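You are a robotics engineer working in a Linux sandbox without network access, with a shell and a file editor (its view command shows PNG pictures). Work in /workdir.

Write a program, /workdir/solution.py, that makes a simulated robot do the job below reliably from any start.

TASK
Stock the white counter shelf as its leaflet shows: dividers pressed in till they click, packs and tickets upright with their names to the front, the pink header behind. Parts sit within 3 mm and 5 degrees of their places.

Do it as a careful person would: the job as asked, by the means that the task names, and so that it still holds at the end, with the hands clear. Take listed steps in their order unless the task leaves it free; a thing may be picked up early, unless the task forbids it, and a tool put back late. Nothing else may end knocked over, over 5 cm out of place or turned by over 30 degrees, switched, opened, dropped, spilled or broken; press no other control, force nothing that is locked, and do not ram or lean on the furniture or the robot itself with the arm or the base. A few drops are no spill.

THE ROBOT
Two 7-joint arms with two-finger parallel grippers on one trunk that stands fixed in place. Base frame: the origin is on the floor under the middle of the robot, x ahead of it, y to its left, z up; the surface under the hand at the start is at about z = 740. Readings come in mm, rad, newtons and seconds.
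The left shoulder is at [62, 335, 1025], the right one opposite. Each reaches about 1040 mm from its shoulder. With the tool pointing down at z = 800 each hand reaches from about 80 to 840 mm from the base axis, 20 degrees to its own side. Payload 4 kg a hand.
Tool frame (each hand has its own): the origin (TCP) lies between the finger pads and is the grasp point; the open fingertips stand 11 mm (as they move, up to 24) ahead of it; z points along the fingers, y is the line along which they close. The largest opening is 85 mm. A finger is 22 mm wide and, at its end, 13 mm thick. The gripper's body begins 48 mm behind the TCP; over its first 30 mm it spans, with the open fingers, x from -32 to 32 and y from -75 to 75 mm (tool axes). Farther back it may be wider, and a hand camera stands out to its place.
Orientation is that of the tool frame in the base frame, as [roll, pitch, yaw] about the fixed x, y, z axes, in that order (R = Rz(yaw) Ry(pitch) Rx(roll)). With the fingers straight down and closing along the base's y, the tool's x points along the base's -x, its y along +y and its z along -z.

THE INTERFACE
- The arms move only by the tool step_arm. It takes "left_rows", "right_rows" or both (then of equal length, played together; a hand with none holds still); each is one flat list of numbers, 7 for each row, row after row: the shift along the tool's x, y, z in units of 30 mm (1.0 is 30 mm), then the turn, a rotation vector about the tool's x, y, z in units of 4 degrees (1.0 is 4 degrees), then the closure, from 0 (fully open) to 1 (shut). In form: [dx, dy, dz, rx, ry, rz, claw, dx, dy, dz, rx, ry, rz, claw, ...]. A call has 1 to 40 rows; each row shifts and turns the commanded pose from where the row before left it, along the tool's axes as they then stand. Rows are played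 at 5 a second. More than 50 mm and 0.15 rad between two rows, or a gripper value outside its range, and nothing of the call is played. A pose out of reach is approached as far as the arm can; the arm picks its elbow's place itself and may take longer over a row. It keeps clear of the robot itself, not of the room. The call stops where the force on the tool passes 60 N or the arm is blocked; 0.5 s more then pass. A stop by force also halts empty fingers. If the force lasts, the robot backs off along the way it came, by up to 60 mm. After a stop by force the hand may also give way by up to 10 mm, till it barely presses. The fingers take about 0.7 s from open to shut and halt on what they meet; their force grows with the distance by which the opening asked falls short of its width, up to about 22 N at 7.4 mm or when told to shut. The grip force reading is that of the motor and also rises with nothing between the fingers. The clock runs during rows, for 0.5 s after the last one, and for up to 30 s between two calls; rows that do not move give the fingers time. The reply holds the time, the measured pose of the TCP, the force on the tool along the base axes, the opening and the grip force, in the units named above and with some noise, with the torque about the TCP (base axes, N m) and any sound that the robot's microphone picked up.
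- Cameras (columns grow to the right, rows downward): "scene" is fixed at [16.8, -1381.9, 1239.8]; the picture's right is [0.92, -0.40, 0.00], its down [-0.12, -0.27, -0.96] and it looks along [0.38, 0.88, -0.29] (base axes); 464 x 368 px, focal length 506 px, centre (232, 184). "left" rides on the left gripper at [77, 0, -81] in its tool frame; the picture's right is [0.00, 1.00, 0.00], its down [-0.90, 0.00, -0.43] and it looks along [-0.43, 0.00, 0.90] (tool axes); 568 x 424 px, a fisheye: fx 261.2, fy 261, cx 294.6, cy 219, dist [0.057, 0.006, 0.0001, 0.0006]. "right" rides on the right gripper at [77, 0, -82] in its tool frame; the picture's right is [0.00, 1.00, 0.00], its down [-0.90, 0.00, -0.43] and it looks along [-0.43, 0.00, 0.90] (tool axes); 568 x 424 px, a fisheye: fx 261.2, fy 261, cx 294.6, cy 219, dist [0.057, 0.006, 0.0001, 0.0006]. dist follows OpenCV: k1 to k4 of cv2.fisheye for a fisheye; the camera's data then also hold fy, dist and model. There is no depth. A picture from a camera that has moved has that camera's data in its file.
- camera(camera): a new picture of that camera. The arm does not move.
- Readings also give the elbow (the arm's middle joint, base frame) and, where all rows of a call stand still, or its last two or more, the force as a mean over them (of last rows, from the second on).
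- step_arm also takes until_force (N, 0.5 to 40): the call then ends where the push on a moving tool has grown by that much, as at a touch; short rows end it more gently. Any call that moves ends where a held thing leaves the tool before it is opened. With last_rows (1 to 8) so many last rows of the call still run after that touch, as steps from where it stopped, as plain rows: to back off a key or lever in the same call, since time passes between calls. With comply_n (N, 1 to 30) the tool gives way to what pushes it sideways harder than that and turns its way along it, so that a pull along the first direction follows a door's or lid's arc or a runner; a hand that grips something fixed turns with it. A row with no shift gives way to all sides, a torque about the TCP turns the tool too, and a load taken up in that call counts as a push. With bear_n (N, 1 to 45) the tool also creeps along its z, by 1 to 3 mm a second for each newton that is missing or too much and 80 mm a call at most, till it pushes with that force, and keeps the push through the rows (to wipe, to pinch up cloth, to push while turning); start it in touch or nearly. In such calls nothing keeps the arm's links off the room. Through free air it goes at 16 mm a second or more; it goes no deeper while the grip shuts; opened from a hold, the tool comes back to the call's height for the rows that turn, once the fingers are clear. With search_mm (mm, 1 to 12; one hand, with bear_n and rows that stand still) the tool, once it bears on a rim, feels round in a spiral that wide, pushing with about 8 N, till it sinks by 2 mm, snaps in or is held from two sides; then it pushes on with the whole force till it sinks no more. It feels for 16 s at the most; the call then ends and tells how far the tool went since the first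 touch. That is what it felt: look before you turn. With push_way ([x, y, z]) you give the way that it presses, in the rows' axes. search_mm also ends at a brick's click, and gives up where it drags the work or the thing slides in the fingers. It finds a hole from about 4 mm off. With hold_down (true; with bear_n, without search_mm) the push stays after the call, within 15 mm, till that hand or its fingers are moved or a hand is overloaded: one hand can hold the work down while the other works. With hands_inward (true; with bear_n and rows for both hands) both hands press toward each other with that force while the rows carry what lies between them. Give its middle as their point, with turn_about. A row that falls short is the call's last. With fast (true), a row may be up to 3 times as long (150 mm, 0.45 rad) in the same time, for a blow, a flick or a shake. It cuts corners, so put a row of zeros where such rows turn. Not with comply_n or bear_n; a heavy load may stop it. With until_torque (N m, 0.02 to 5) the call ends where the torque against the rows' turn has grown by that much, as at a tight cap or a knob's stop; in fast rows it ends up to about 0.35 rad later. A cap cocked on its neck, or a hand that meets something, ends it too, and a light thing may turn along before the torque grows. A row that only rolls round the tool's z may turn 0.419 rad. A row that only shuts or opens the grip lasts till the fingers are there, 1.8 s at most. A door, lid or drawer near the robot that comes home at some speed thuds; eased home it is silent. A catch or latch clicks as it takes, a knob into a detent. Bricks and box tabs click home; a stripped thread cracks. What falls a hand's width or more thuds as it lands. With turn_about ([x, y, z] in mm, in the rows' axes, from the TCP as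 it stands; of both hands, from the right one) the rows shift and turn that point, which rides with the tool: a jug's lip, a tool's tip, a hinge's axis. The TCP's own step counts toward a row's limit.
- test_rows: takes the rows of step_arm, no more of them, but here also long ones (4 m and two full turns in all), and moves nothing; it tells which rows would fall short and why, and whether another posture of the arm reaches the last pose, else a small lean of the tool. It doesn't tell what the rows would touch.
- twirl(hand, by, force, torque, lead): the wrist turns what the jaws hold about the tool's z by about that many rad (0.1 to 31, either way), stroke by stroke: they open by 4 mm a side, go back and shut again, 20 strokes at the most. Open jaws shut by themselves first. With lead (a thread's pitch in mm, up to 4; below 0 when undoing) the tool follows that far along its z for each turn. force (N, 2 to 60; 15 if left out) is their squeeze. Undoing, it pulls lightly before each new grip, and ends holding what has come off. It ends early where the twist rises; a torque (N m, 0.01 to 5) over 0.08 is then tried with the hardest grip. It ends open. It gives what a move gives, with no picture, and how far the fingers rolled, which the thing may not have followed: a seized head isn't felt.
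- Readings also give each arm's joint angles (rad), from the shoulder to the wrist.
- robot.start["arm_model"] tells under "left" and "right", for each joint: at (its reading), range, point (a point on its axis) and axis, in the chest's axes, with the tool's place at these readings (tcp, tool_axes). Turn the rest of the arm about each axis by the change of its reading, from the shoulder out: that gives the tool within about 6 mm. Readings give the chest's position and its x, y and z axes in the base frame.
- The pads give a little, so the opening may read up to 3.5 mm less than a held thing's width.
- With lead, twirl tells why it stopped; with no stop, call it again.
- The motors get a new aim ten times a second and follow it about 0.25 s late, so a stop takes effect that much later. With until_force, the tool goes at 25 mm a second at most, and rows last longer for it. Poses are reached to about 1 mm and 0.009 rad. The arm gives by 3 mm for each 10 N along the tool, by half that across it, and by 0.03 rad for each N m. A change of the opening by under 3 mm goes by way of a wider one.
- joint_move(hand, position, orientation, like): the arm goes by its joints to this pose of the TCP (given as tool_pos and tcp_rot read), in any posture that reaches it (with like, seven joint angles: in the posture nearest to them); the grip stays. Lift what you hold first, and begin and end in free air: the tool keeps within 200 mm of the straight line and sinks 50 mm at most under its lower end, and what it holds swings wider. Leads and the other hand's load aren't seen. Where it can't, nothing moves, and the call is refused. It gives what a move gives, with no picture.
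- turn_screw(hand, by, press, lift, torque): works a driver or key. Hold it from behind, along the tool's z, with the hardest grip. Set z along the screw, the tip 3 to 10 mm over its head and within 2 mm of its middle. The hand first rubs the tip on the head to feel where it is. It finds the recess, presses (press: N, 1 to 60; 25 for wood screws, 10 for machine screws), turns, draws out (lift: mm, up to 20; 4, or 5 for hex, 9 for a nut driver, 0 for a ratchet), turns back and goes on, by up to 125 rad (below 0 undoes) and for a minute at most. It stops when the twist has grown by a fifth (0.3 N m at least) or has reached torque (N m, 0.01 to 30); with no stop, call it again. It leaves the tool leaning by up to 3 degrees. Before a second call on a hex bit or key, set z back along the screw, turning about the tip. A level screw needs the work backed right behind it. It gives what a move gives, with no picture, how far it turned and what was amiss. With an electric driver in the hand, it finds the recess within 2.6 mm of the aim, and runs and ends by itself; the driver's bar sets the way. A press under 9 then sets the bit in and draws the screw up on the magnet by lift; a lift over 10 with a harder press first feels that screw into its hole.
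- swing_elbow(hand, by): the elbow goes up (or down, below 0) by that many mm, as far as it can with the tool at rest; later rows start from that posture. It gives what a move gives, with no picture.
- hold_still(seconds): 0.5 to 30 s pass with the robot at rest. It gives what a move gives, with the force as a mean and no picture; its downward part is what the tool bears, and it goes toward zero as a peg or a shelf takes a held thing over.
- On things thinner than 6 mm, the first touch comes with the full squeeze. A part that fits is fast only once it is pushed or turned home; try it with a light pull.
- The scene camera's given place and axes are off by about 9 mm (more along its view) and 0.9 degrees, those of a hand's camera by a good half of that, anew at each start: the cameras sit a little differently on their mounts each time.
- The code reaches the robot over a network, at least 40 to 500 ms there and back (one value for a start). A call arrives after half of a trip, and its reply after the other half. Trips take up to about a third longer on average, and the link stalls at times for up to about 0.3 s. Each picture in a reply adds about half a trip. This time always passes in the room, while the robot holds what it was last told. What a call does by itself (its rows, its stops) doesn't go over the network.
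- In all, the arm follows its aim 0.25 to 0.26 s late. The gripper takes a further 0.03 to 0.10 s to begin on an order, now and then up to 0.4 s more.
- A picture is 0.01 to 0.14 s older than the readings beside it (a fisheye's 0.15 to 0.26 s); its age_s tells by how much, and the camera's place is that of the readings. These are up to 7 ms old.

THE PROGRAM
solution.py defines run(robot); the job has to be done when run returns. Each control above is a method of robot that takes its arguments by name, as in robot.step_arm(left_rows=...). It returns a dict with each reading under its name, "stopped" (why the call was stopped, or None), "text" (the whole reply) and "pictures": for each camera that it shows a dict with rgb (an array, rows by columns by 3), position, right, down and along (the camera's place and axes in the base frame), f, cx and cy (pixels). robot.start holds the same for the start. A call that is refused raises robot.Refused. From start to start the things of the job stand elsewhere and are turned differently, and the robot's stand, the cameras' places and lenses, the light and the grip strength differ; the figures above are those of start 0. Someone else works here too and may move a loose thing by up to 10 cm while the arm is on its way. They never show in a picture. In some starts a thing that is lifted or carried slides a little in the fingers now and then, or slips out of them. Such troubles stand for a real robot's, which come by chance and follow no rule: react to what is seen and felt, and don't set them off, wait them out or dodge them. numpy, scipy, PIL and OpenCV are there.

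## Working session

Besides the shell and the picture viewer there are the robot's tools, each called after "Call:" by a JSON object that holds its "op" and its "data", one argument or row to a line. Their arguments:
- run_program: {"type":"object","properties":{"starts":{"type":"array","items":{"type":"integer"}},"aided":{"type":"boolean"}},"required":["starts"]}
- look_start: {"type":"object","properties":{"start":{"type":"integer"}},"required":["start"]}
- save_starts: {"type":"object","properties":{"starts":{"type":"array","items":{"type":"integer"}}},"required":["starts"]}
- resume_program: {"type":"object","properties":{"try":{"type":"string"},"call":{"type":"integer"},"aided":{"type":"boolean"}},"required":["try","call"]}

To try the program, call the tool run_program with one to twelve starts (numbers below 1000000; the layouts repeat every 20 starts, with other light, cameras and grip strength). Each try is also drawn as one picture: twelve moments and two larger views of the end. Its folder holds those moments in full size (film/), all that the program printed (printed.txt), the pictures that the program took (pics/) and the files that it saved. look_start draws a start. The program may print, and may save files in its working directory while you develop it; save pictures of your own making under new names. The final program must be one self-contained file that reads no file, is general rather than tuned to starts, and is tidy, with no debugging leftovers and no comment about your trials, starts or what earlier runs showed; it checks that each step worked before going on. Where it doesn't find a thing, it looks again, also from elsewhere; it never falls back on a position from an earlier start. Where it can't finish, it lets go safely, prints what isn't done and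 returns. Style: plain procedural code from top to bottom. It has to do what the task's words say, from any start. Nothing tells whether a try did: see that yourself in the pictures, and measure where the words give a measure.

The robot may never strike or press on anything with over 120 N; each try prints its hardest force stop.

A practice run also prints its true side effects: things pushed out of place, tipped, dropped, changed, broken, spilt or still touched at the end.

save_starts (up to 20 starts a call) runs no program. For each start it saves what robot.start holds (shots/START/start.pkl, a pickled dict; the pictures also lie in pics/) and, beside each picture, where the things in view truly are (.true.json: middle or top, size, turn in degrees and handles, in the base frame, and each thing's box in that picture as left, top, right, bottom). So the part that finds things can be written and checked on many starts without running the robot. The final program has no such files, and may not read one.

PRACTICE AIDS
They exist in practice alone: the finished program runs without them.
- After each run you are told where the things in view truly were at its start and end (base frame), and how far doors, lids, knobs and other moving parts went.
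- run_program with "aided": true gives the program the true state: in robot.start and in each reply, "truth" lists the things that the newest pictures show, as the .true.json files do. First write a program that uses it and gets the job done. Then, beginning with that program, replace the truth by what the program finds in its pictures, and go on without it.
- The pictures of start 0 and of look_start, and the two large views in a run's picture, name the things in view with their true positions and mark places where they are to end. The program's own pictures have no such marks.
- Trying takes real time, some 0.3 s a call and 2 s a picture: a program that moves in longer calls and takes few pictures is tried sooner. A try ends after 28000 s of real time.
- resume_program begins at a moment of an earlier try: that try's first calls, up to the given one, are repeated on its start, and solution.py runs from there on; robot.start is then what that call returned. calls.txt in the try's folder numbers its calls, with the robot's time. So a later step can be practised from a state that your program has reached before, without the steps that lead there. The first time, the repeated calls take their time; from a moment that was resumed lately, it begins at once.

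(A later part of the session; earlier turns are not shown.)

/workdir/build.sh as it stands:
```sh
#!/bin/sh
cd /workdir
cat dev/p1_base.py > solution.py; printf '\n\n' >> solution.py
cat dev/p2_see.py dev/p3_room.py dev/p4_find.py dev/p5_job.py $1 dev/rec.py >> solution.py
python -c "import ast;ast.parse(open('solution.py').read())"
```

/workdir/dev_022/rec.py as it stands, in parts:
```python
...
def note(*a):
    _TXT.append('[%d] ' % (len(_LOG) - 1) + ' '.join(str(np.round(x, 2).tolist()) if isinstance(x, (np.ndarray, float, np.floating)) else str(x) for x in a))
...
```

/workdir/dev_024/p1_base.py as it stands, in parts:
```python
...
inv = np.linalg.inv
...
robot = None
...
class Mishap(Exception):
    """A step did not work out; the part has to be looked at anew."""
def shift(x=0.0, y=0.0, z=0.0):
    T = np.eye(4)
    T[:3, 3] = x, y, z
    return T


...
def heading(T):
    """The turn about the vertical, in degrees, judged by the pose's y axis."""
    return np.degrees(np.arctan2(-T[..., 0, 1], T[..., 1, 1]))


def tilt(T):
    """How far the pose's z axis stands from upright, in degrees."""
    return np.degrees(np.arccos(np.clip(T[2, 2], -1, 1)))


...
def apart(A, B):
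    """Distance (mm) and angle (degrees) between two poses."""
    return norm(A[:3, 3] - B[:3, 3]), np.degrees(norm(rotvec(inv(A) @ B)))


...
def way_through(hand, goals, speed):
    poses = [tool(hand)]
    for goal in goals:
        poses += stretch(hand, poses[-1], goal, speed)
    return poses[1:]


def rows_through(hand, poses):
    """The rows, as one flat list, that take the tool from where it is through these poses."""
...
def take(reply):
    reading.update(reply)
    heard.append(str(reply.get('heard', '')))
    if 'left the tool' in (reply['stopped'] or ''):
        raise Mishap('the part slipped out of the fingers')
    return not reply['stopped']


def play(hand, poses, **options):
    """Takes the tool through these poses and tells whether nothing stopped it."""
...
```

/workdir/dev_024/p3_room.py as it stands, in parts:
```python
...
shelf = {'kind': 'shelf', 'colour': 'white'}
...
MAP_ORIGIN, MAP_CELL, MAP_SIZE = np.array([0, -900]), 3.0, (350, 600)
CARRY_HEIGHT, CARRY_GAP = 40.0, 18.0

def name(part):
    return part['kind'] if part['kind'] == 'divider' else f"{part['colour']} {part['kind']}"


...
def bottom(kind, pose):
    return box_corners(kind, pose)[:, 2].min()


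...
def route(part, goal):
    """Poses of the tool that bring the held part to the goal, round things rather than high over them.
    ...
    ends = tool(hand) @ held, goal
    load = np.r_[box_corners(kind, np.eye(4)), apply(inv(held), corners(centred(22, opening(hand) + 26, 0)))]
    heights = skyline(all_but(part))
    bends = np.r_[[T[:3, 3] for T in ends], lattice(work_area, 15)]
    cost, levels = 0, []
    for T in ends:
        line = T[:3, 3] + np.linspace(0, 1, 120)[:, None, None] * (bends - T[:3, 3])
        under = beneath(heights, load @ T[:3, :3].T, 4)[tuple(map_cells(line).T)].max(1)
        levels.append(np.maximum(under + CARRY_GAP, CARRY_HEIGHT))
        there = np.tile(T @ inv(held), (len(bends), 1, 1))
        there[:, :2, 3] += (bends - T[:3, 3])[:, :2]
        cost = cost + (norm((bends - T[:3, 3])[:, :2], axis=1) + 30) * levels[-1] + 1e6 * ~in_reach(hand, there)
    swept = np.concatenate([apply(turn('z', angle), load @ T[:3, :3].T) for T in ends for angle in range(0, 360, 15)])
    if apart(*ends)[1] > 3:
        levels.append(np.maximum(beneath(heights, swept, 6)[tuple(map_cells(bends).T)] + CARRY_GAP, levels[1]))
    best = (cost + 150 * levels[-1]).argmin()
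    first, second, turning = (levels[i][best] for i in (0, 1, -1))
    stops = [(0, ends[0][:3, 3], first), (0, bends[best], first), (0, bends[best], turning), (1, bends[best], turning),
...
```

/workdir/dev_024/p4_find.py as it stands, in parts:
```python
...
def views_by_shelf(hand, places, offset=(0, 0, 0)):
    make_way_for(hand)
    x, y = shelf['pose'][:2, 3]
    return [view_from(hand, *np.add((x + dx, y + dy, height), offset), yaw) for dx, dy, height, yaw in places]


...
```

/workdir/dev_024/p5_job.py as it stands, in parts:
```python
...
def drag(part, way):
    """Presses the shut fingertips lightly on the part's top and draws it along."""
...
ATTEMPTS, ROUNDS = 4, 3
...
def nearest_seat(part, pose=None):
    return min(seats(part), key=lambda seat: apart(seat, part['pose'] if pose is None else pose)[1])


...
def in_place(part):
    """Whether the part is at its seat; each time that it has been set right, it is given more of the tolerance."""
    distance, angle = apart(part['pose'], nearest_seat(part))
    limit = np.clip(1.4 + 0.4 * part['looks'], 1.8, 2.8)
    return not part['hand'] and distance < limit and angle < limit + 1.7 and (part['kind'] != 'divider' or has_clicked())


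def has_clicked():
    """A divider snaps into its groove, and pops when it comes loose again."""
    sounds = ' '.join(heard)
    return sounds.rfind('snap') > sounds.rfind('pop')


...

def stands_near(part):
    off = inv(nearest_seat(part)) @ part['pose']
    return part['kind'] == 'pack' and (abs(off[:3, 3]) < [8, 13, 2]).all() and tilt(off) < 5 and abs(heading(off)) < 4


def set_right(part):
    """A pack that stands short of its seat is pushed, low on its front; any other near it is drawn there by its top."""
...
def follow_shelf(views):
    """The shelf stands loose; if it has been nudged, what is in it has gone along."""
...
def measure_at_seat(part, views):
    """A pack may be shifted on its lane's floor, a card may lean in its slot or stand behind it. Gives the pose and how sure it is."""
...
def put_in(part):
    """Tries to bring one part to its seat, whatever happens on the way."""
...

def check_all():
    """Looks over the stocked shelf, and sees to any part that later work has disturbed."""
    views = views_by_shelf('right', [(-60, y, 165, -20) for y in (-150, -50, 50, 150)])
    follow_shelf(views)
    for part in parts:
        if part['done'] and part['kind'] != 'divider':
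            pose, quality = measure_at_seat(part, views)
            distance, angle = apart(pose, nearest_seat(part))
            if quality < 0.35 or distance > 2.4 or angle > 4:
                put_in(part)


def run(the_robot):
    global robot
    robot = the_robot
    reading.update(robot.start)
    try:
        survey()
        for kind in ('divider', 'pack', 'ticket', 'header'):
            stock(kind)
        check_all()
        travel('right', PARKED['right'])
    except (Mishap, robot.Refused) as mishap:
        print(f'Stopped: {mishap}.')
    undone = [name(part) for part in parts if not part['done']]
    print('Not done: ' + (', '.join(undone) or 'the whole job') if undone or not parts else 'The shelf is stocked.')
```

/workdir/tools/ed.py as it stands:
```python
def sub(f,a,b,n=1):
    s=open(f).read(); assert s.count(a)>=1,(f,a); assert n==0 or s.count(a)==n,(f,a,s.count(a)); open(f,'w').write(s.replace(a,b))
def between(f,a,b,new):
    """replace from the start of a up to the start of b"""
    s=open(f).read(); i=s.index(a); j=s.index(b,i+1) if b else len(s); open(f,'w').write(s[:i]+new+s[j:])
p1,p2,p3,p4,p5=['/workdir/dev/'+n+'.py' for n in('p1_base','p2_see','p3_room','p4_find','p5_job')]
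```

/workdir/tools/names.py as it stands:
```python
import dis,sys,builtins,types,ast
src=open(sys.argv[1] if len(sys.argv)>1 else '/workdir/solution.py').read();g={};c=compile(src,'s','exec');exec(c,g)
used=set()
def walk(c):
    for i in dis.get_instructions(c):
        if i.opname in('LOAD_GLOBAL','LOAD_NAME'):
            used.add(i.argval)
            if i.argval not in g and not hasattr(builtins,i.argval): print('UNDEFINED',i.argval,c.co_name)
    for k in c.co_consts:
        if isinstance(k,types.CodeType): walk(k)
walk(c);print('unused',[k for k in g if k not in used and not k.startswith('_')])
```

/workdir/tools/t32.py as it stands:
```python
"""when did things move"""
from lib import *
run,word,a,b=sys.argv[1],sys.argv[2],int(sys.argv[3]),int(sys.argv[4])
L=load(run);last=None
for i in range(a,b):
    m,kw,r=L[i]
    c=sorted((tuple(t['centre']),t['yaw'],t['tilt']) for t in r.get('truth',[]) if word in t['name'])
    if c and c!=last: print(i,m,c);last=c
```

Call:
{"op": "run_program", "data": {
  "starts": [60,61,62,63,64,65,66,67,68,69],
  "aided": true
}}

```text
start 60: the program ran to its end; ended at 1501 s after 536 calls; force stops 0; side effects: none; picture: runs/024_start60/film.png
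truly, at the start (base frame, mm): counter shelf middle [504.0, -152.0, 785.0], turned -93.0 degrees; white travel pack middle [542.0, 261.0, 776.0], turned -68.0 degrees; white travel pack middle [412.0, -422.0, 776.0], turned 171.0 degrees; white lane ticket middle [287.0, -2.0, 766.0], turned -90.0 degrees; yellow travel pack middle [634.0, -508.0, 776.0], turned 81.0 degrees; yellow travel pack middle [440.0, 152.0, 776.0], turned 13.0 degrees; yellow lane ticket middle [287.0, 148.0, 766.0], turned -90.0 degrees; blue travel pack middle [447.0, -547.0, 776.0], turned -80.0 degrees; blue travel pack middle [552.0, 118.0, 776.0], turned -108.0 degrees; blue lane ticket middle [287.0, -77.0, 766.0], turned -90.0 degrees; black travel pack middle [444.0, 268.0, 776.0], turned 85.0 degrees; black travel pack middle [521.0, -432.0, 776.0], turned -60.0 degrees; black lane ticket middle [287.0, 73.0, 766.0], turned -90.0 degrees; pink header board middle [292.0, -475.0, 779.0], turned -90.0 degrees; lane divider middle [307.0, -185.0, 766.0], turned -103.0 degrees; lane divider middle [325.0, -245.0, 766.0], turned -89.0 degrees
truly, at the end (base frame, mm): counter shelf middle [504.0, -152.0, 785.0], turned -93.0 degrees; white travel pack middle [485.0, -8.0, 796.0], turned -93.0 degrees; white travel pack middle [543.0, -10.0, 796.0], turned -93.0 degrees; white lane ticket middle [440.0, -5.0, 769.0], turned -93.0 degrees; yellow travel pack middle [480.0, -104.0, 796.0], turned -94.0 degrees; yellow travel pack middle [537.0, -107.0, 796.0], turned -93.0 degrees; yellow lane ticket middle [435.0, -101.0, 769.0], turned -93.0 degrees; blue travel pack middle [532.0, -202.0, 796.0], turned -93.0 degrees; blue travel pack middle [475.0, -199.0, 796.0], turned -93.0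 degrees; blue lane ticket middle [429.0, -197.0, 769.0], turned -93.0 degrees; black travel pack middle [470.0, -295.0, 796.0], turned -93.0 degrees; black travel pack middle [526.0, -299.0, 796.0], turned -93.0 degrees; black lane ticket middle [424.0, -293.0, 769.0], turned -93.0 degrees; pink header board middle [574.0, -157.0, 846.0], turned -93.0 degrees; lane divider middle [501.0, -248.0, 777.0], turned -93.0 degrees; lane divider middle [506.0, -153.0, 777.0], turned -93.0 degrees
The shelf is stocked.

start 61: the program ran to its end; ended at 1549 s after 541 calls; force stops 0; side effects: none; picture: runs/024_start61/film.png
truly, at the start (base frame, mm): counter shelf middle [503.0, -94.0, 785.0], turned -90.0 degrees; white travel pack middle [621.0, 264.0, 776.0], turned -115.0 degrees; white travel pack middle [394.0, -350.0, 776.0], turned -96.0 degrees; white lane ticket middle [287.0, 48.0, 766.0], turned -90.0 degrees; yellow travel pack middle [617.0, -472.0, 776.0], turned -109.0 degrees; yellow travel pack middle [364.0, 120.0, 776.0], turned -100.0 degrees; yellow lane ticket middle [287.0, 198.0, 766.0], turned -90.0 degrees; blue travel pack middle [531.0, -500.0, 776.0], turned -87.0 degrees; blue travel pack middle [522.0, 168.0, 776.0], turned -87.0 degrees; blue lane ticket middle [287.0, -27.0, 766.0], turned -90.0 degrees; black travel pack middle [444.0, 289.0, 776.0], turned 139.0 degrees; black travel pack middle [529.0, -371.0, 776.0], turned -90.0 degrees; black lane ticket middle [287.0, 123.0, 766.0], turned -90.0 degrees; pink header board middle [292.0, -425.0, 779.0], turned -90.0 degrees; lane divider middle [306.0, -114.0, 766.0], turned -66.0 degrees; lane divider middle [312.0, -197.0, 766.0], turned -101.0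 degrees
truly, at the end (base frame, mm): counter shelf middle [503.0, -94.0, 785.0], turned -90.0 degrees; white travel pack middle [477.0, 49.0, 796.0], turned -90.0 degrees; white travel pack middle [534.0, 51.0, 796.0], turned -90.0 degrees; white lane ticket middle [430.0, 49.0, 769.0], turned -90.0 degrees; yellow travel pack middle [476.0, -47.0, 796.0], turned -90.0 degrees; yellow travel pack middle [535.0, -46.0, 796.0], turned -89.0 degrees; yellow lane ticket middle [430.0, -46.0, 769.0], turned -90.0 degrees; blue travel pack middle [477.0, -141.0, 796.0], turned -90.0 degrees; blue travel pack middle [535.0, -141.0, 796.0], turned -90.0 degrees; blue lane ticket middle [431.0, -143.0, 769.0], turned -90.0 degrees; black travel pack middle [478.0, -238.0, 796.0], turned -90.0 degrees; black travel pack middle [535.0, -238.0, 796.0], turned -90.0 degrees; black lane ticket middle [431.0, -239.0, 769.0], turned -90.0 degrees; pink header board middle [573.0, -94.0, 846.0], turned -90.0 degrees; lane divider middle [505.0, -94.0, 777.0], turned -90.0 degrees; lane divider middle [505.0, -190.0, 777.0], turned -90.0 degrees
Trying again: the part slipped out of the fingers.
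The shelf is stocked.

start 62: the program ran to its end; ended at 1351 s after 497 calls; force stops 0; side effects: none; picture: runs/024_start62/film.png
truly, at the start (base frame, mm): counter shelf middle [497.0, -57.0, 785.0], turned -82.0 degrees; white travel pack middle [630.0, 287.0, 776.0], turned -151.0 degrees; white travel pack middle [414.0, -338.0, 776.0], turned -90.0 degrees; white lane ticket middle [287.0, 98.0, 766.0], turned -90.0 degrees; yellow travel pack middle [565.0, -460.0, 776.0], turned 3.0 degrees; yellow travel pack middle [421.0, 239.0, 776.0], turned 44.0 degrees; yellow lane ticket middle [287.0, 248.0, 766.0], turned -90.0 degrees; blue travel pack middle [435.0, -452.0, 776.0], turned 20.0 degrees; blue travel pack middle [536.0, 217.0, 776.0], turned -100.0 degrees; blue lane ticket middle [287.0, 23.0, 766.0], turned -90.0 degrees; black travel pack middle [385.0, 355.0, 776.0], turned -124.0 degrees; black travel pack middle [575.0, -364.0, 776.0], turned -66.0 degrees; black lane ticket middle [287.0, 173.0, 766.0], turned -90.0 degrees; pink header board middle [292.0, -375.0, 779.0], turned -90.0 degrees; lane divider middle [294.0, -80.0, 766.0], turned -117.0 degrees; lane divider middle [303.0, -149.0, 766.0], turned -88.0 degrees
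truly, at the end (base frame, mm): counter shelf middle [497.0, -57.0, 785.0], turned -82.0 degrees; white travel pack middle [450.0, 81.0, 796.0], turned -82.0 degrees; white travel pack middle [507.0, 90.0, 796.0], turned -82.0 degrees; yellow travel pack middle [464.0, -13.0, 796.0], turned -81.0 degrees; yellow travel pack middle [521.0, -5.0, 796.0], turned -82.0 degrees; yellow lane ticket middle [419.0, -20.0, 769.0], turned -82.0 degrees; blue travel pack middle [535.0, -99.0, 796.0], turned -82.0 degrees; blue travel pack middle [479.0, -109.0, 796.0], turned -81.0 degrees; blue lane ticket middle [432.0, -115.0, 769.0], turned -82.0 degrees; black travel pack middle [493.0, -203.0, 796.0], turned -82.0 degrees; black travel pack middle [549.0, -196.0, 796.0], turned -82.0 degrees; black lane ticket middle [447.0, -210.0, 769.0], turned -81.0 degrees; pink header board middle [567.0, -47.0, 846.0], turned -82.0 degrees; lane divider middle [499.0, -57.0, 777.0], turned -82.0 degrees; lane divider middle [513.0, -152.0, 777.0], turned -82.0 degrees; pink tray right inner wall middle [367.0, 554.0, 741.0], turned to 0.0 degrees (shut 90.0, open 0.0)
truly, parts that move: pink tray right inner wall turns from 90 (shut) to 0 (open) degrees: 0 at the start, 0 to 0 on the way, 0 at the end
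The shelf is stocked.

start 63: the program ran to its end; ended at 1532 s after 565 calls; force stops 0; side effects: none; picture: runs/024_start63/film.png
truly, at the start (base frame, mm): counter shelf middle [574.0, -143.0, 785.0], turned -89.0 degrees; white travel pack middle [681.0, 212.0, 776.0], turned -87.0 degrees; white travel pack middle [480.0, -413.0, 776.0], turned -105.0 degrees; white lane ticket middle [337.0, -2.0, 766.0], turned -90.0 degrees; yellow travel pack middle [701.0, -479.0, 776.0], turned 79.0 degrees; yellow travel pack middle [399.0, 118.0, 776.0], turned -88.0 degrees; yellow lane ticket middle [337.0, 148.0, 766.0], turned -90.0 degrees; blue travel pack middle [600.0, -523.0, 776.0], turned -94.0 degrees; blue travel pack middle [531.0, 148.0, 776.0], turned -58.0 degrees; blue lane ticket middle [337.0, -77.0, 766.0], turned -90.0 degrees; black travel pack middle [475.0, 278.0, 776.0], turned -134.0 degrees; black travel pack middle [623.0, -405.0, 776.0], turned 104.0 degrees; black lane ticket middle [337.0, 73.0, 766.0], turned -90.0 degrees; pink header board middle [342.0, -475.0, 779.0], turned -90.0 degrees; lane divider middle [353.0, -184.0, 766.0], turned -92.0 degrees; lane divider middle [402.0, -254.0, 766.0], turned -101.0 degrees
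truly, at the end (base frame, mm): counter shelf middle [574.0, -143.0, 785.0], turned -89.0 degrees; white travel pack middle [545.0, 0.0, 796.0], turned -89.0 degrees; white travel pack middle [604.0, 1.0, 796.0], turned -89.0 degrees; white lane ticket middle [499.0, -1.0, 769.0], turned -89.0 degrees; yellow travel pack middle [547.0, -97.0, 796.0], turned -88.0 degrees; yellow travel pack middle [605.0, -95.0, 796.0], turned -89.0 degrees; yellow lane ticket middle [501.0, -97.0, 769.0], turned -89.0 degrees; blue travel pack middle [606.0, -191.0, 796.0], turned -89.0 degrees; blue travel pack middle [548.0, -191.0, 796.0], turned -89.0 degrees; blue lane ticket middle [503.0, -193.0, 769.0], turned -89.0 degrees; black travel pack middle [550.0, -286.0, 796.0], turned -89.0 degrees; black travel pack middle [610.0, -286.0, 796.0], turned -89.0 degrees; black lane ticket middle [505.0, -289.0, 769.0], turned -89.0 degrees; pink header board middle [644.0, -142.0, 846.0], turned -89.0 degrees; lane divider middle [576.0, -143.0, 777.0], turned -89.0 degrees; lane divider middle [578.0, -239.0, 777.0], turned -89.0 degrees
Trying again: the white pack is not where it was.
The shelf is stocked.

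start 64: the program ran to its end; ended at 1764 s after 611 calls; force stops 0; side effects: none; picture: runs/024_start64/film.png
truly, at the start (base frame, mm): counter shelf middle [568.0, -91.0, 785.0], turned -90.0 degrees; white travel pack middle [640.0, 285.0, 776.0], turned -116.0 degrees; white travel pack middle [497.0, -373.0, 776.0], turned -134.0 degrees; white lane ticket middle [387.0, 48.0, 766.0], turned -90.0 degrees; yellow travel pack middle [648.0, -470.0, 776.0], turned 73.0 degrees; yellow travel pack middle [479.0, 175.0, 776.0], turned 145.0 degrees; yellow lane ticket middle [387.0, 198.0, 766.0], turned -90.0 degrees; blue travel pack middle [536.0, -483.0, 776.0], turned 18.0 degrees; blue travel pack middle [644.0, 167.0, 776.0], turned -97.0 degrees; blue lane ticket middle [387.0, -27.0, 766.0], turned -90.0 degrees; black travel pack middle [544.0, 311.0, 776.0], turned 65.0 degrees; black travel pack middle [627.0, -351.0, 776.0], turned -68.0 degrees; black lane ticket middle [387.0, 123.0, 766.0], turned -90.0 degrees; pink header board middle [392.0, -425.0, 779.0], turned -90.0 degrees; lane divider middle [382.0, -100.0, 766.0], turned -80.0 degrees; lane divider middle [393.0, -218.0, 766.0], turned -91.0 degrees
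truly, at the end (base frame, mm): counter shelf middle [568.0, -91.0, 785.0], turned -90.0 degrees; white travel pack middle [544.0, 54.0, 796.0], turned -90.0 degrees; white travel pack middle [601.0, 51.0, 796.0], turned -90.0 degrees; white lane ticket middle [497.0, 54.0, 769.0], turned -91.0 degrees; yellow travel pack middle [542.0, -41.0, 796.0], turned -90.0 degrees; yellow travel pack middle [601.0, -43.0, 796.0], turned -90.0 degrees; yellow lane ticket middle [496.0, -42.0, 769.0], turned -91.0 degrees; blue travel pack middle [599.0, -138.0, 796.0], turned -90.0 degrees; blue travel pack middle [542.0, -139.0, 796.0], turned -91.0 degrees; blue lane ticket middle [495.0, -138.0, 769.0], turned -90.0 degrees; black travel pack middle [540.0, -235.0, 796.0], turned -90.0 degrees; black travel pack middle [599.0, -235.0, 796.0], turned -90.0 degrees; black lane ticket middle [495.0, -234.0, 769.0], turned -90.0 degrees; pink header board middle [638.0, -91.0, 846.0], turned -90.0 degrees; lane divider middle [570.0, -187.0, 777.0], turned -90.0 degrees; lane divider middle [570.0, -91.0, 777.0], turned -90.0 degrees
Trying again: the yellow ticket did not go in.
The shelf is stocked.

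start 65: the program ran to its end; ended at 1665 s after 593 calls; force stops 0; side effects: none; picture: runs/024_start65/film.png
truly, at the start (base frame, mm): counter shelf middle [589.0, -113.0, 785.0], turned -87.0 degrees; white travel pack middle [656.0, 324.0, 776.0], turned -101.0 degrees; white travel pack middle [515.0, -385.0, 776.0], turned -116.0 degrees; white lane ticket middle [387.0, 48.0, 766.0], turned -90.0 degrees; yellow travel pack middle [625.0, -417.0, 776.0], turned 84.0 degrees; yellow travel pack middle [530.0, 180.0, 776.0], turned -84.0 degrees; yellow lane ticket middle [387.0, 198.0, 766.0], turned -90.0 degrees; blue travel pack middle [520.0, -493.0, 776.0], turned 164.0 degrees; blue travel pack middle [680.0, 202.0, 776.0], turned -114.0 degrees; blue lane ticket middle [387.0, -27.0, 766.0], turned -90.0 degrees; black travel pack middle [450.0, 307.0, 776.0], turned -152.0 degrees; black travel pack middle [718.0, -404.0, 776.0], turned -65.0 degrees; black lane ticket middle [387.0, 123.0, 766.0], turned -90.0 degrees; pink header board middle [392.0, -425.0, 779.0], turned -90.0 degrees; lane divider middle [394.0, -163.0, 766.0], turned -85.0 degrees; lane divider middle [425.0, -207.0, 766.0], turned -96.0 degrees
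truly, at the end (base frame, mm): counter shelf middle [589.0, -113.0, 785.0], turned -88.0 degrees; white travel pack middle [557.0, 30.0, 796.0], turned -88.0 degrees; white travel pack middle [615.0, 33.0, 796.0], turned -87.0 degrees; white lane ticket middle [511.0, 29.0, 769.0], turned -88.0 degrees; yellow travel pack middle [619.0, -63.0, 796.0], turned -87.0 degrees; yellow travel pack middle [560.0, -66.0, 796.0], turned -87.0 degrees; yellow lane ticket middle [514.0, -68.0, 769.0], turned -87.0 degrees; blue travel pack middle [624.0, -159.0, 796.0], turned -88.0 degrees; blue travel pack middle [566.0, -162.0, 796.0], turned -87.0 degrees; blue lane ticket middle [519.0, -164.0, 769.0], turned -88.0 degrees; black travel pack middle [569.0, -257.0, 796.0], turned -87.0 degrees; black travel pack middle [627.0, -256.0, 796.0], turned -87.0 degrees; black lane ticket middle [523.0, -259.0, 769.0], turned -87.0 degrees; pink header board middle [659.0, -109.0, 846.0], turned -87.0 degrees; lane divider middle [591.0, -113.0, 777.0], turned -88.0 degrees; lane divider middle [595.0, -208.0, 777.0], turned -87.0 degrees
Trying again: the yellow pack is not where it was.
Trying again: the part slipped out of the fingers.
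Trying again: the part slipped out of the fingers.
The shelf is stocked.

start 66: the program ran to its end; ended at 1480 s after 540 calls; force stops 0; side effects: none; picture: runs/024_start66/film.png
truly, at the start (base frame, mm): counter shelf middle [610.0, -97.0, 785.0], turned -88.0 degrees; white travel pack middle [678.0, 325.0, 776.0], turned -116.0 degrees; white travel pack middle [501.0, -383.0, 776.0], turned -39.0 degrees; white lane ticket middle [387.0, 48.0, 766.0], turned -90.0 degrees; yellow travel pack middle [684.0, -509.0, 776.0], turned 77.0 degrees; yellow travel pack middle [527.0, 187.0, 776.0], turned -65.0 degrees; yellow lane ticket middle [387.0, 198.0, 766.0], turned -90.0 degrees; blue travel pack middle [567.0, -516.0, 776.0], turned -91.0 degrees; blue travel pack middle [615.0, 197.0, 776.0], turned -94.0 degrees; blue lane ticket middle [387.0, -27.0, 766.0], turned -90.0 degrees; black travel pack middle [547.0, 313.0, 776.0], turned 114.0 degrees; black travel pack middle [624.0, -373.0, 776.0], turned -70.0 degrees; black lane ticket middle [387.0, 123.0, 766.0], turned -90.0 degrees; pink header board middle [392.0, -425.0, 779.0], turned -90.0 degrees; lane divider middle [439.0, -128.0, 766.0], turned -110.0 degrees; lane divider middle [446.0, -190.0, 766.0], turned -102.0 degrees
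truly, at the end (base frame, mm): counter shelf middle [610.0, -97.0, 785.0], turned -88.0 degrees; white travel pack middle [579.0, 47.0, 796.0], turned -88.0 degrees; white travel pack middle [637.0, 49.0, 796.0], turned -88.0 degrees; white lane ticket middle [533.0, 44.0, 769.0], turned -88.0 degrees; yellow travel pack middle [582.0, -49.0, 796.0], turned -88.0 degrees; yellow travel pack middle [640.0, -47.0, 796.0], turned -88.0 degrees; yellow lane ticket middle [536.0, -51.0, 769.0], turned -88.0 degrees; blue travel pack middle [642.0, -143.0, 796.0], turned -88.0 degrees; blue travel pack middle [585.0, -146.0, 796.0], turned -88.0 degrees; blue lane ticket middle [540.0, -147.0, 769.0], turned -88.0 degrees; black travel pack middle [589.0, -241.0, 796.0], turned -88.0 degrees; black travel pack middle [646.0, -241.0, 796.0], turned -88.0 degrees; black lane ticket middle [543.0, -244.0, 769.0], turned -88.0 degrees; pink header board middle [681.0, -95.0, 846.0], turned -88.0 degrees; lane divider middle [612.0, -97.0, 777.0], turned -88.0 degrees; lane divider middle [615.0, -193.0, 777.0], turned -88.0 degrees
The shelf is stocked.

start 67: the program ran to its end; ended at 1719 s after 624 calls; force stops 0; side effects: none; picture: runs/024_start67/film.png
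truly, at the start (base frame, mm): counter shelf middle [481.0, -108.0, 785.0], turned -90.0 degrees; white travel pack middle [639.0, 265.0, 776.0], turned -108.0 degrees; white travel pack middle [397.0, -395.0, 776.0], turned 141.0 degrees; white lane ticket middle [287.0, 48.0, 766.0], turned -90.0 degrees; yellow travel pack middle [549.0, -498.0, 776.0], turned 98.0 degrees; yellow travel pack middle [355.0, 164.0, 776.0], turned 92.0 degrees; yellow lane ticket middle [287.0, 198.0, 766.0], turned -90.0 degrees; blue travel pack middle [430.0, -511.0, 776.0], turned 72.0 degrees; blue travel pack middle [540.0, 195.0, 776.0], turned -72.0 degrees; blue lane ticket middle [287.0, -27.0, 766.0], turned -90.0 degrees; black travel pack middle [453.0, 275.0, 776.0], turned 91.0 degrees; black travel pack middle [593.0, -382.0, 776.0], turned -115.0 degrees; black lane ticket middle [287.0, 123.0, 766.0], turned -90.0 degrees; pink header board middle [292.0, -425.0, 779.0], turned -90.0 degrees; lane divider middle [287.0, -133.0, 766.0], turned -101.0 degrees; lane divider middle [307.0, -188.0, 766.0], turned -78.0 degrees
truly, at the end (base frame, mm): counter shelf middle [481.0, -108.0, 785.0], turned -90.0 degrees; white travel pack middle [452.0, 36.0, 796.0], turned -85.0 degrees; white travel pack middle [511.0, 37.0, 796.0], turned -90.0 degrees; white lane ticket middle [407.0, 35.0, 769.0], turned -89.0 degrees; yellow travel pack middle [453.0, -59.0, 796.0], turned -90.0 degrees; yellow travel pack middle [511.0, -58.0, 796.0], turned -89.0 degrees; yellow lane ticket middle [408.0, -60.0, 769.0], turned -90.0 degrees; blue travel pack middle [512.0, -155.0, 796.0], turned -90.0 degrees; blue travel pack middle [455.0, -156.0, 796.0], turned -90.0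 degrees; blue lane ticket middle [409.0, -157.0, 769.0], turned -90.0 degrees; black travel pack middle [455.0, -253.0, 796.0], turned -89.0 degrees; black travel pack middle [514.0, -252.0, 796.0], turned -89.0 degrees; black lane ticket middle [409.0, -253.0, 769.0], turned -89.0 degrees; pink header board middle [551.0, -107.0, 846.0], turned -90.0 degrees; lane divider middle [483.0, -108.0, 777.0], turned -90.0 degrees; lane divider middle [484.0, -204.0, 777.0], turned -90.0 degrees
Trying again: the part slipped out of the fingers.
The shelf is stocked.

start 68: the program ran to its end; ended at 1555 s after 547 calls; force stops 0; side effects: none; picture: runs/024_start68/film.png
truly, at the start (base frame, mm): counter shelf middle [560.0, -108.0, 785.0], turned -93.0 degrees; white travel pack middle [601.0, 321.0, 776.0], turned -124.0 degrees; white travel pack middle [484.0, -373.0, 776.0], turned -82.0 degrees; white lane ticket middle [337.0, 48.0, 766.0], turned -90.0 degrees; yellow travel pack middle [604.0, -502.0, 776.0], turned 59.0 degrees; yellow travel pack middle [476.0, 154.0, 776.0], turned 162.0 degrees; yellow lane ticket middle [337.0, 198.0, 766.0], turned -90.0 degrees; blue travel pack middle [444.0, -467.0, 776.0], turned 165.0 degrees; blue travel pack middle [589.0, 199.0, 776.0], turned 87.0 degrees; blue lane ticket middle [337.0, -27.0, 766.0], turned -90.0 degrees; black travel pack middle [442.0, 309.0, 776.0], turned 101.0 degrees; black travel pack middle [613.0, -371.0, 776.0], turned -89.0 degrees; black lane ticket middle [337.0, 123.0, 766.0], turned -90.0 degrees; pink header board middle [342.0, -425.0, 779.0], turned -90.0 degrees; lane divider middle [366.0, -96.0, 766.0], turned -79.0 degrees; lane divider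 middle [363.0, -154.0, 766.0], turned -99.0 degrees
truly, at the end (base frame, mm): counter shelf middle [560.0, -108.0, 785.0], turned -93.0 degrees; white travel pack middle [539.0, 36.0, 796.0], turned -93.0 degrees; white travel pack middle [598.0, 34.0, 796.0], turned -93.0 degrees; white lane ticket middle [494.0, 38.0, 769.0], turned -93.0 degrees; yellow travel pack middle [535.0, -59.0, 796.0], turned -93.0 degrees; yellow travel pack middle [593.0, -61.0, 796.0], turned -93.0 degrees; yellow lane ticket middle [490.0, -57.0, 769.0], turned -93.0 degrees; blue travel pack middle [589.0, -158.0, 796.0], turned -93.0 degrees; blue travel pack middle [531.0, -154.0, 796.0], turned -92.0 degrees; blue lane ticket middle [486.0, -152.0, 769.0], turned -93.0 degrees; black travel pack middle [527.0, -251.0, 796.0], turned -93.0 degrees; black travel pack middle [583.0, -254.0, 796.0], turned -93.0 degrees; black lane ticket middle [481.0, -248.0, 769.0], turned -93.0 degrees; pink header board middle [629.0, -112.0, 846.0], turned -93.0 degrees; lane divider middle [566.0, -13.0, 777.0], turned -93.0 degrees; lane divider middle [557.0, -204.0, 777.0], turned -93.0 degrees
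Trying again: the black pack is not where it was.
The shelf is stocked.

start 69: the program ran to its end; ended at 1568 s after 581 calls; force stops 0; side effects: none; picture: runs/024_start69/film.png
truly, at the start (base frame, mm): counter shelf middle [491.0, -150.0, 785.0], turned -94.0 degrees; white travel pack middle [615.0, 258.0, 776.0], turned -68.0 degrees; white travel pack middle [389.0, -416.0, 776.0], turned -133.0 degrees; white lane ticket middle [287.0, -2.0, 766.0], turned -90.0 degrees; yellow travel pack middle [660.0, -554.0, 776.0], turned 81.0 degrees; yellow travel pack middle [387.0, 113.0, 776.0], turned -103.0 degrees; yellow lane ticket middle [287.0, 148.0, 766.0], turned -90.0 degrees; blue travel pack middle [371.0, -535.0, 776.0], turned -86.0 degrees; blue travel pack middle [622.0, 119.0, 776.0], turned -102.0 degrees; blue lane ticket middle [287.0, -77.0, 766.0], turned -90.0 degrees; black travel pack middle [452.0, 280.0, 776.0], turned 91.0 degrees; black travel pack middle [518.0, -418.0, 776.0], turned 90.0 degrees; black lane ticket middle [287.0, 73.0, 766.0], turned -90.0 degrees; pink header board middle [292.0, -475.0, 779.0], turned -90.0 degrees; lane divider middle [315.0, -199.0, 766.0], turned -103.0 degrees; lane divider middle [314.0, -260.0, 766.0], turned -89.0 degrees
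truly, at the end (base frame, mm): counter shelf middle [491.0, -150.0, 785.0], turned -94.0 degrees; white travel pack middle [474.0, -4.0, 796.0], turned -94.0 degrees; white travel pack middle [531.0, -9.0, 796.0], turned -93.0 degrees; white lane ticket middle [428.0, -2.0, 769.0], turned -94.0 degrees; yellow travel pack middle [467.0, -101.0, 796.0], turned -93.0 degrees; yellow travel pack middle [525.0, -104.0, 796.0], turned -93.0 degrees; yellow lane ticket middle [422.0, -98.0, 769.0], turned -94.0 degrees; blue travel pack middle [519.0, -200.0, 796.0], turned -94.0 degrees; blue travel pack middle [461.0, -196.0, 796.0], turned -94.0 degrees; blue lane ticket middle [416.0, -193.0, 769.0], turned -94.0 degrees; black travel pack middle [455.0, -291.0, 796.0], turned -94.0 degrees; black travel pack middle [513.0, -296.0, 796.0], turned -93.0 degrees; black lane ticket middle [410.0, -289.0, 769.0], turned -94.0 degrees; pink header board middle [561.0, -154.0, 846.0], turned -94.0 degrees; lane divider middle [487.0, -246.0, 777.0], turned -93.0 degrees; lane divider middle [493.0, -150.0, 777.0], turned -94.0 degrees
The shelf is stocked.
```

```bash
cd /workdir/tools; OMP_NUM_THREADS=1 python check.py 024; grep -n "white pack" ../runs/024_start67/notes.txt | grep -v "route\|match" | cut -c1-200 | tail -20; echo; grep -h -B14 "did not go in" ../runs/024_start64/notes.txt | cut -c1-220
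```

```text
024_start60 16 things; worst 1.7 mm (black travel pack), 0.9 deg (yellow travel pack) 
024_start61 16 things; worst 1.6 mm (white travel pack), 0.8 deg (yellow travel pack) 
024_start62 16 things; worst 1.8 mm (black travel pack), 0.8 deg (yellow travel pack) 
024_start63 16 things; worst 1.9 mm (black travel pack), 0.8 deg (yellow travel pack) 
024_start64 16 things; worst 2.0 mm (white travel pack), 0.6 deg (white lane ticket) 
024_start65 16 things; worst 1.9 mm (blue travel pack), 0.7 deg (white travel pack) 
024_start66 17 things; worst 1.3 mm (black travel pack), 0.1 deg (counter shelf) 
024_start67 16 things; worst 1.9 mm (yellow travel pack), 4.5 deg (white travel pack) [('white travel pack', [-0.2, -0.9, 0.0], np.float64(4.5), 0)]
024_start68 16 things; worst 1.4 mm (blue lane ticket), 0.7 deg (blue travel pack) 
024_start69 16 things; worst 1.0 mm (black travel pack), 0.7 deg (white travel pack) 
rear u v, front u v, measured-true (front) u v
[-0.1   0.22 -0.12  0.36 -0.09 -0.35] [0.75 0.72 0.74 0.68 0.56 0.53]
63:[144] hover white pack [-0.44, -0.12, 0.0] -0.13 0.81 T[0.1, -0.4, 0.2] y-0 t0
64:[150] closed white pack right [-0.0, 0.27, 0.05] 43.7 [-0.4, -0.3, 0.3]
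67:[166] pushed white pack False [0.19, -0.1, -0.24] T[-0.0, -0.8, 0.2] y-1 t0
70:[171] measure white pack [-0.15, -0.57, 0.0] [0.0, 0.0, -0.64] 0.81 TRUE T[-0.2, 0.6, 0.2] y-1 t0
127:[375] hover white pack [-0.54, -0.62, 0.0] -0.27 0.9 T[0.9, 1.1, 0.2] y0 t0
128:[381] closed white pack left [0.32, 0.71, 0.15] 43.6 [-0.1, -0.4, 0.1]
131:[392] hover white pack [1.27, -0.29, 0.0] 0.13 0.8 T[0.2, -0.1, 0.3] y-0 t0
132:[397] closed white pack right [0.44, 0.1, 0.65] 43.7 [-0.4, 0.3, -0.3]
135:[411] pushed white pack False [0.02, -1.29, -0.16] T[-1.3, -0.6, 0.2] y1 t0
138:[416] measure white pack [-2.06, -1.25, 0.0] [0.0, 0.0, -0.26] 0.8 TRUE T[-1.7, -0.5, 0.2] y0 t0
139:[421] dragged white pack [1.87, -2.53, 0.0] [-0.11, -0.53, -0.28] [1.4, -1.5, -0.2] [-0.8, 0.7, 2.5] NOW [454.0, 36.0, 796.0] yaw -89.0 tilt 0
142:[426] measure white pack [0.56, 0.41, 0.0] [0.0, 0.0, 0.04] 0.78 TRUE T[0.3, 1.6, 0.2] y1 t0
234:[608] measure white pack [-0.61, -0.2, 0.0] [0.0, 0.0, -0.64] 0.83 TRUE T[-0.4, 0.4, 0.2] y-0 t0
242:[608] measure white pack [1.99, 3.59, 0.0] [0.0, 0.0, 3.75] 0.81 TRUE T[2.1, 4.4, 0.2] y4 t0
245:[612] measure white pack [2.58, 3.17, 0.0] [0.0, 0.0, 3.67] 0.72 TRUE T[2.1, 4.4, 0.2] y4 t0
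246:[618] dragged white pack [-4.33, 2.88, 0.0] [1.54, -0.11, -0.28] [-3.2, 2.8, -0.1] [0.3, -1.8, 4.0] NOW [453.0, 36.0, 796.0] yaw -86.0 tilt 0
249:[623] measure white pack [0.35, -1.35, 0.0] [0.0, 0.0, 3.65] 0.87 TRUE T[0.1, -0.6, 0.2] y5 t0

[489]    >>  ['the right tool went since the first touch: [0.4, 0.6, -0.3]']
[489]   then 15.5 [0.89, 0.3, 15.46] T[0.5, -0.9, 0.0] y-2 t1
[495] mouth yellow ticket 0 1 19.7 [1.19, 4.24, 19.73] [-0.3, 2.3, -0.5] T[1.5, 1.1, 4.0] y0 t6
[496]    >> stopped in row 3 (right hand): it sank and bears again, or is held from two sides; the com ['the right tool went since the first touch: [-0.1, 1.1, -3.7]']
[496]   then 16.1 [0.51, 3.39, 16.06] T[0.5, 0.1, 1.0] y0 t4
[501] mouth yellow ticket 1.2 0 16.2 [1.44, 2.23, 16.2] [-0.3, 2.6, -0.5] T[1.5, -0.9, 1.0] y-1 t2
[502]    >>  ['the right tool went since the first touch: [1.0, 0.6, -0.9]']
[502]   then 15.1 [1.14, 2.94, 15.07] T[1.5, 0.1, 0.0] y-1 t3
[508] mouth yellow ticket -1.2 0 15.1 [0.27, 2.63, 15.08] [0.0, 0.2, -0.1] T[0.5, 0.1, 0.0] y0 t2
[509]    >> stopped in row 3 (right hand): it sank and bears again, or is held from two sides; the com ['the right tool went since the first touch: [-0.7, -1.5, 0.3]']
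[509]   then 15.4 [1.44, 1.84, 15.43] T[1.5, -0.9, 0.0] y-1 t1
[513] mouth yellow ticket 0 0 15.2 [1.35, 2.61, 15.2] [0.2, -0.6, -0.1] T[1.5, 0.1, 0.0] y0 t2
[514]    >> stopped in row 3 (right hand): it sank and bears again, or is held from two sides; the com ['the right tool went since the first touch: [-0.2, 0.8, -0.2]']
[514]   then 15.0 [0.82, 2.47, 15.04] T[0.5, -0.9, 0.0] y-1 t1
[515] MISHAP the yellow ticket did not go in
```

```bash
cd /workdir/tools; OMP_NUM_THREADS=1 python t32.py 024_start67 "white travel pack" 426 624 | tail -12; awk -F'[][]' '$2>=470 && $2<=612' ../runs/024_start67/notes.txt | grep -v "fits\|match\|by print" | cut -c1-210 | head -60; echo; awk -F'[][]' '$2>=470 && $2<=490' ../runs/024_start64/notes.txt | cut -c1-220;  awk -F'[][]' '$2>=515 && $2<=575' ../runs/024_start64/notes.txt | grep -v "fits\|match\|by print"| cut -c1-220
```

```text
426 camera [((454.0, 36.0, 796.0), -89.0, 0), ((511.0, 37.0, 796.0), -90.0, 0)]
497 step_arm [((457.0, 34.0, 796.0), -86.0, 0), ((511.0, 37.0, 796.0), -90.0, 0)]
617 step_arm [((456.0, 33.0, 796.0), -86.0, 0), ((511.0, 37.0, 796.0), -90.0, 0)]
618 step_arm [((453.0, 36.0, 796.0), -86.0, 0), ((511.0, 37.0, 796.0), -90.0, 0)]
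619 step_arm [((452.0, 36.0, 796.0), -85.0, 0), ((511.0, 37.0, 796.0), -90.0, 0)]
[470] hover white ticket [-1.22, -0.01, -0.73] 0.01 0.95 T[0.8, -0.8, 0.8] y48 t90
[473] closed white ticket left [1.42, -1.3, 3.88] 56.1 [1.1, 1.1, 9.4]
[473] route white ticket [378.6, 34.13] 40.0 40.0 40.0
[477] set down True [-0.03, -0.65, -0.47] T[-0.3, 0.5, -0.2] y49 t90
[489] neighbours [('black ticket', np.float64(0.55), [1.2, 3.0]), ('yellow ticket', np.float64(0.96), [0.5, 0.0])]
[489] print hits [0.61, 0.6, 0.6, 0.6, 0.6]
[489] again white ticket [363.74, 142.81, 741.46] 120.8 91.22 0.93 T[-0.2, -0.5, -0.3] y-25 t90
[493] hover white ticket [-2.7, -0.03, -0.17] 0.0 0.96 T[2.5, -0.4, -0.1] y-25 t90
[496] closed white ticket left [-0.04, -0.74, 3.14] 36.0 [-1.0, 0.5, 7.3]
[496] route white ticket [378.38, -5.86] 46.0 109.5 109.5
[501] meeting [420.0, -20.0, 890.0] 0 [0.0, -3.5, 27.0] 43.49 50.55
[507] closed white ticket right [0.44, -1.77, 0.87] 55.9 [2.7, -2.0, -0.1]
[514] route white ticket [378.38, -35.57] 109.5 46.0 46.0
[519] mouth white ticket 0 0 0.73 [0.89, 0.83, 0.73] [1.0, 1.0, 0.7] T[1.1, 0.3, 0.0] y0 t0
[519]   then 0.73 [0.89, 0.83, 0.73] T[1.1, 0.3, 0.0] y0 t0
[528] shelf check [-0.16, -0.12] -0.02 0.73
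[528] measure white ticket [0.47, -0.37, -0.0] [-0.88, 0.0, 0.45] 0.9599999785423279 TRUE T[1.3, 0.3, 0.0] y1 t0
[531] hover black ticket [-0.29, -0.57, 0.0] 0.32 1.0 T[-0.0, 0.7, 0.0] y-0 t0
[534] closed black ticket right [0.03, -0.16, 0.4] 55.9 [0.0, -0.2, 0.4]
[534] route black ticket [392.92, -228.69] 40.0 46.0 46.0
[542] mouth black ticket 0 0 4.8 [0.06, 0.35, 4.8] [0.6, -0.2, 0.6] T[0.3, 0.9, 0.0] y1 t0
[543]    >> stopped in row 3 (right hand): it sank and bears again, or is held from two sides; the com ['the right tool went since the first touch: [0.3, -0.5, 0.1]']
[543]   then 4.7 [1.16, 0.19, 4.68] T[1.3, 0.9, 0.0] y1 t0
[549] shelf check [0.21, 0.38] 0.0 0.68
[549] measure black ticket [0.2, -0.08, -0.0] [-0.27, -0.0, -0.01] 0.949999988079071 TRUE T[1.1, -0.5, 0.0] y1 t0
[552] hover yellow ticket [0.34, -0.24, 0.0] 0.52 1.0 T[-0.5, 0.3, 0.0] y-1 t0
[555] closed yellow ticket right [0.16, 0.39, 0.7] 55.8 [0.1, -0.3, -0.3]
[555] route yellow ticket [392.92, -35.57] 40.0 46.0 46.0
[571] mouth yellow ticket 0 0 0.1 [-0.35, 0.14, 0.1] [-0.6, -0.5, 0.4] T[0.1, 0.2, 0.0] y-0 t0
[571]   then 0.1 [-0.35, 0.14, 0.1] T[0.1, 0.2, 0.0] y-0 t0
[577] shelf check [0.02, 0.05] 0.03 0.66
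[577] measure yellow ticket [-0.37, -0.36, -0.01] [-1.42, -0.0, -0.18] 0.9700000286102295 TRUE T[0.0, 0.1, 0.0] y-1 t0
[580] hover pink header [0.07, -0.17, 0.0] 0.12 0.99 T[0.1, 0.1, 0.0] y-0 t0
[583] closed pink header right [0.36, -0.17, -1.0] 4.0 [-0.3, 0.0, 0.4]
[583] route pink header [378.38, -169.27] 42.0 109.5 109.5
[594] mouth pink header 0 0 0.2 [-0.15, -0.08, 0.2] [-1.3, -0.9, 0.5] T[0.3, -0.3, 0.0] y-1 t0
[594]   then 0.2 [-0.15, -0.08, 0.2] T[0.3, -0.3, 0.0] y-1 t0
[600] shelf check [0.39, -0.52] -0.04 0.68
[600] measure pink header [-0.38, -0.21, -0.0] [-0.74, 0.0, -0.01] 0.8899999856948853 TRUE T[-0.1, 0.2, 0.0] y-0 t0
[608] shelf check [-0.08, 0.02] -0.03 0.59
[608] measure white pack [-0.61, -0.2, 0.0] [0.0, 0.0, -0.64] 0.83 TRUE T[-0.4, 0.4, 0.2] y-0 t0
[608] measure yellow pack [-1.12, -0.78, 0.0] [0.0, 0.0, 0.04] 0.68 TRUE T[-0.9, -0.4, 0.2] y-0 t0
[608] measure blue pack [-0.79, -0.03, 0.0] [0.0, 0.0, -0.5] 0.85 TRUE T[-0.4, -0.2, 0.2] y-0 t0
[608] measure black pack [0.51, -0.44, 0.0] [0.0, 0.0, 0.5] 0.77 TRUE T[1.1, -0.0, 0.2] y1 t0
[608] measure white pack [1.99, 3.59, 0.0] [0.0, 0.0, 3.75] 0.81 TRUE T[2.1, 4.4, 0.2] y4 t0
[612] shelf check [0.12, -0.83] -0.31 0.58
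[612] measure white pack [2.58, 3.17, 0.0] [0.0, 0.0, 3.67] 0.72 TRUE T[2.1, 4.4, 0.2] y4 t0

[474] closed yellow ticket right [0.44, 0.02, 0.2] 55.9 [-0.3, 0.3, 0.3]
[474] route yellow ticket [477.54, -18.92] 40.0 46.0 46.0
[480] mouth yellow ticket 0 0 16.1 [0.35, 0.66, 16.11] [-0.1, -0.1, 0.1] T[0.5, -0.9, 0.0] y-1 t1
[481]    >>  ['the right tool went since the first touch: [-1.1, 0.0, -0.1]']
[481]   then 15.9 [0.21, 0.23, 15.93] T[0.5, -0.9, 0.0] y-1 t2
[488] mouth yellow ticket 0 -1 15.8 [1.26, -0.06, 15.78] [2.8, 2.7, 0.9] T[1.5, -1.9, 0.0] y0 t2
[489]    >>  ['the right tool went since the first touch: [0.4, 0.6, -0.3]']
[489]   then 15.5 [0.89, 0.3, 15.46] T[0.5, -0.9, 0.0] y-2 t1
[515] MISHAP the yellow ticket did not go in
[517] route yellow ticket [492.45, -48.79] 46.0 40.0 40.0
[521] set down True [0.07, 0.19, 15.12] T[0.4, -3.7, -0.0] y1 t0
[532] neighbours []
[532] print hits [0.5, 0.49, 0.49, 0.48, 0.48]
[532] again yellow ticket [445.34, -48.4, 758.0] -91.58 0.0 0.86 T[0.6, -1.3, 0.0] y-0 t0
[535] hover yellow ticket [0.28, -0.24, 0.0] 0.11 0.99 T[0.4, -1.1, 0.0] y-1 t0
[538] closed yellow ticket right [0.29, -0.13, 0.7] 55.8 [0.4, -0.2, 0.3]
[538] route yellow ticket [477.54, -48.79] 40.0 46.0 46.0
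[551] mouth yellow ticket 0 0 9.9 [0.19, 0.55, 9.9] [-1.0, 0.5, -0.1] T[0.5, 0.1, 10.0] y0 t0
[552]    >> stopped in row 3 (right hand): it sank and bears again, or is held from two sides; the com ['the right tool went since the first touch: [-1.1, -0.2, -9.7]']
[552]   then 0.1 [0.33, -0.37, 0.1] T[0.5, -0.9, 0.0] y-1 t0
[558] shelf check [0.05, 0.01] 0.07 0.61
[558] measure yellow ticket [-0.46, -0.37, -0.0] [-0.53, -0.0, 0.13] 0.9599999785423279 TRUE T[0.4, -0.9, 0.0] y-1 t0
[561] hover pink header [0.29, -0.01, 0.0] -0.13 0.88 T[0.1, -1.3, 0.0] y-0 t0
[564] closed pink header right [-0.06, 0.14, 0.4] 4.1 [-2.1, 0.5, 0.1]
[564] route pink header [462.63, -168.3] 42.0 109.5 109.5
[573] mouth pink header 0 0 8.5 [0.33, -1.77, 8.5] [0.5, -0.8, 0.9] T[0.5, -1.6, 0.0] y0 t0
[573]   then 8.5 [0.33, -1.77, 8.5] T[0.5, -1.6, 0.0] y0 t0
```

```bash
cd /workdir/tools; cat > e26.py <<'EOF'
from ed import *
sub(p3,"CARRY_HEIGHT, CARRY_GAP = 40.0, 18.0","""# How high a carried part goes over the table and over other things, and the TCP for the knuckles to clear the packs.
CARRY_HEIGHT, CARRY_GAP, TCP_HEIGHT = 40.0, 18.0, 84.0""")
sub(p3,"        levels.append(np.maximum(under + CARRY_GAP, CARRY_HEIGHT))\n",
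"        levels.append((under + CARRY_GAP).clip(max(CARRY_HEIGHT, TCP_HEIGHT - (T @ inv(held))[2, 3] + bottom(kind, T))))\n")
sub(p5,'''    return not part['hand'] and distance < limit and angle < limit + 1.7 and (part['kind'] != 'divider' or has_clicked())''',
'''    straight = angle < limit + (1.0 if part['kind'] == 'pack' else 1.7)
    return not part['hand'] and distance < limit and straight and (part['kind'] != 'divider' or has_clicked())''')
sub(p5,'''def stands_near(part):
    off = inv(nearest_seat(part)) @ part['pose']
    return part['kind'] == 'pack' and (abs(off[:3, 3]) < [8, 13, 2]).all() and tilt(off) < 5 and abs(heading(off)) < 4
''','''def stands_near(part):
    """Whether a pack can be set right without a new grip; a longer push also straightens it."""
    off = inv(nearest_seat(part)) @ part['pose']
    straight = tilt(off) < 5 and abs(heading(off)) < (4 if off[1, 3] < -3 else 2.8)
    return part['kind'] == 'pack' and (abs(off[:3, 3]) < [8, 13, 2]).all() and straight
''')
between(p5,"def check_all():","def run(",'''def disturbed_parts():
    """Looks over the stocked shelf for parts that later work has moved."""
    views, disturbed = views_by_shelf('right', [(-90, y, 160, -20) for y in (-150, -50, 50, 150)]), []
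    follow_shelf(views)
    for part in parts:
        if part['done'] and part['kind'] != 'divider':
            pose, quality = measure_at_seat(part, views)
            distance, angle = apart(pose, nearest_seat(part))
            if quality < 0.35 or distance > 2.4 or angle > 3.6:
                disturbed.append(part)
    return disturbed


def check_all():
    for _ in range(ROUNDS):
        disturbed = disturbed_parts()
        for part in disturbed:
            put_in(part)
        if not disturbed:
            return


''')
EOF
python e26.py; cd ..; cat > dev/x14.py <<'EOF'


# dev: practise recovery by opening the fingers during some carries, and by turning a front pack at the end
_P = {'divider': 0.2, 'pack': 0.1, 'ticket': 0.35, 'header': 0.4}
_RNG = []
def _rng():
    if not _RNG:
        _RNG.append(np.random.default_rng(int(abs(shelf['pose'][0, 3]) * 1000) + 13))
    return _RNG[0]
_carry = carry
def carry(part, goal):
    if part.get('drops', 0) or _rng().random() > _P[part['kind']]:
        return _carry(part, goal)
    part['drops'] = 1
    hand = part['hand']
    poses = way_through(hand, route(part, goal), 30)
    k = int(_rng().integers(5, max(6, len(poses) - 4)))
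    if k > 36:
        play(hand, poses[:k - 10]); poses = poses[k - 10:]; k = 10
    poses = (poses + poses[-1:] * 4)[:k + 3]
    rows = np.reshape(rows_through(hand, poses), (-1, 7))
    rows[k - 1:, 6] = max(0, 1 - (part['width'] + 16) / 85)
    note('PRACTICE DROP', name(part), k, (poses[k] @ part['held'])[:3, 3])
    take(robot.step_arm(**{hand + '_rows': rows.ravel().tolist()}))
    raise Mishap('practice drop')
_check_all = check_all
def check_all():
    front = [p for p in parts if p['kind'] == 'pack' and p['done'] and p['place'][1] < 0]
    p = front[int(_rng().integers(len(front)))]
    pose = p['pose']
    p['pose'] = pose @ shift(x=_rng().choice([-24, 24]))
    note('PRACTICE TURN', name(p))
    with suppress(Mishap):
        drag(p, pose[:3, 1] * _rng().choice([-4.5, 4.5]))
    p['pose'] = pose
    _check_all()
EOF
./build.sh dev/x14.py; python tools/names.py; mkdir -p dev_025; cp dev/p*.py dev_025/
```

```text
unused []
```

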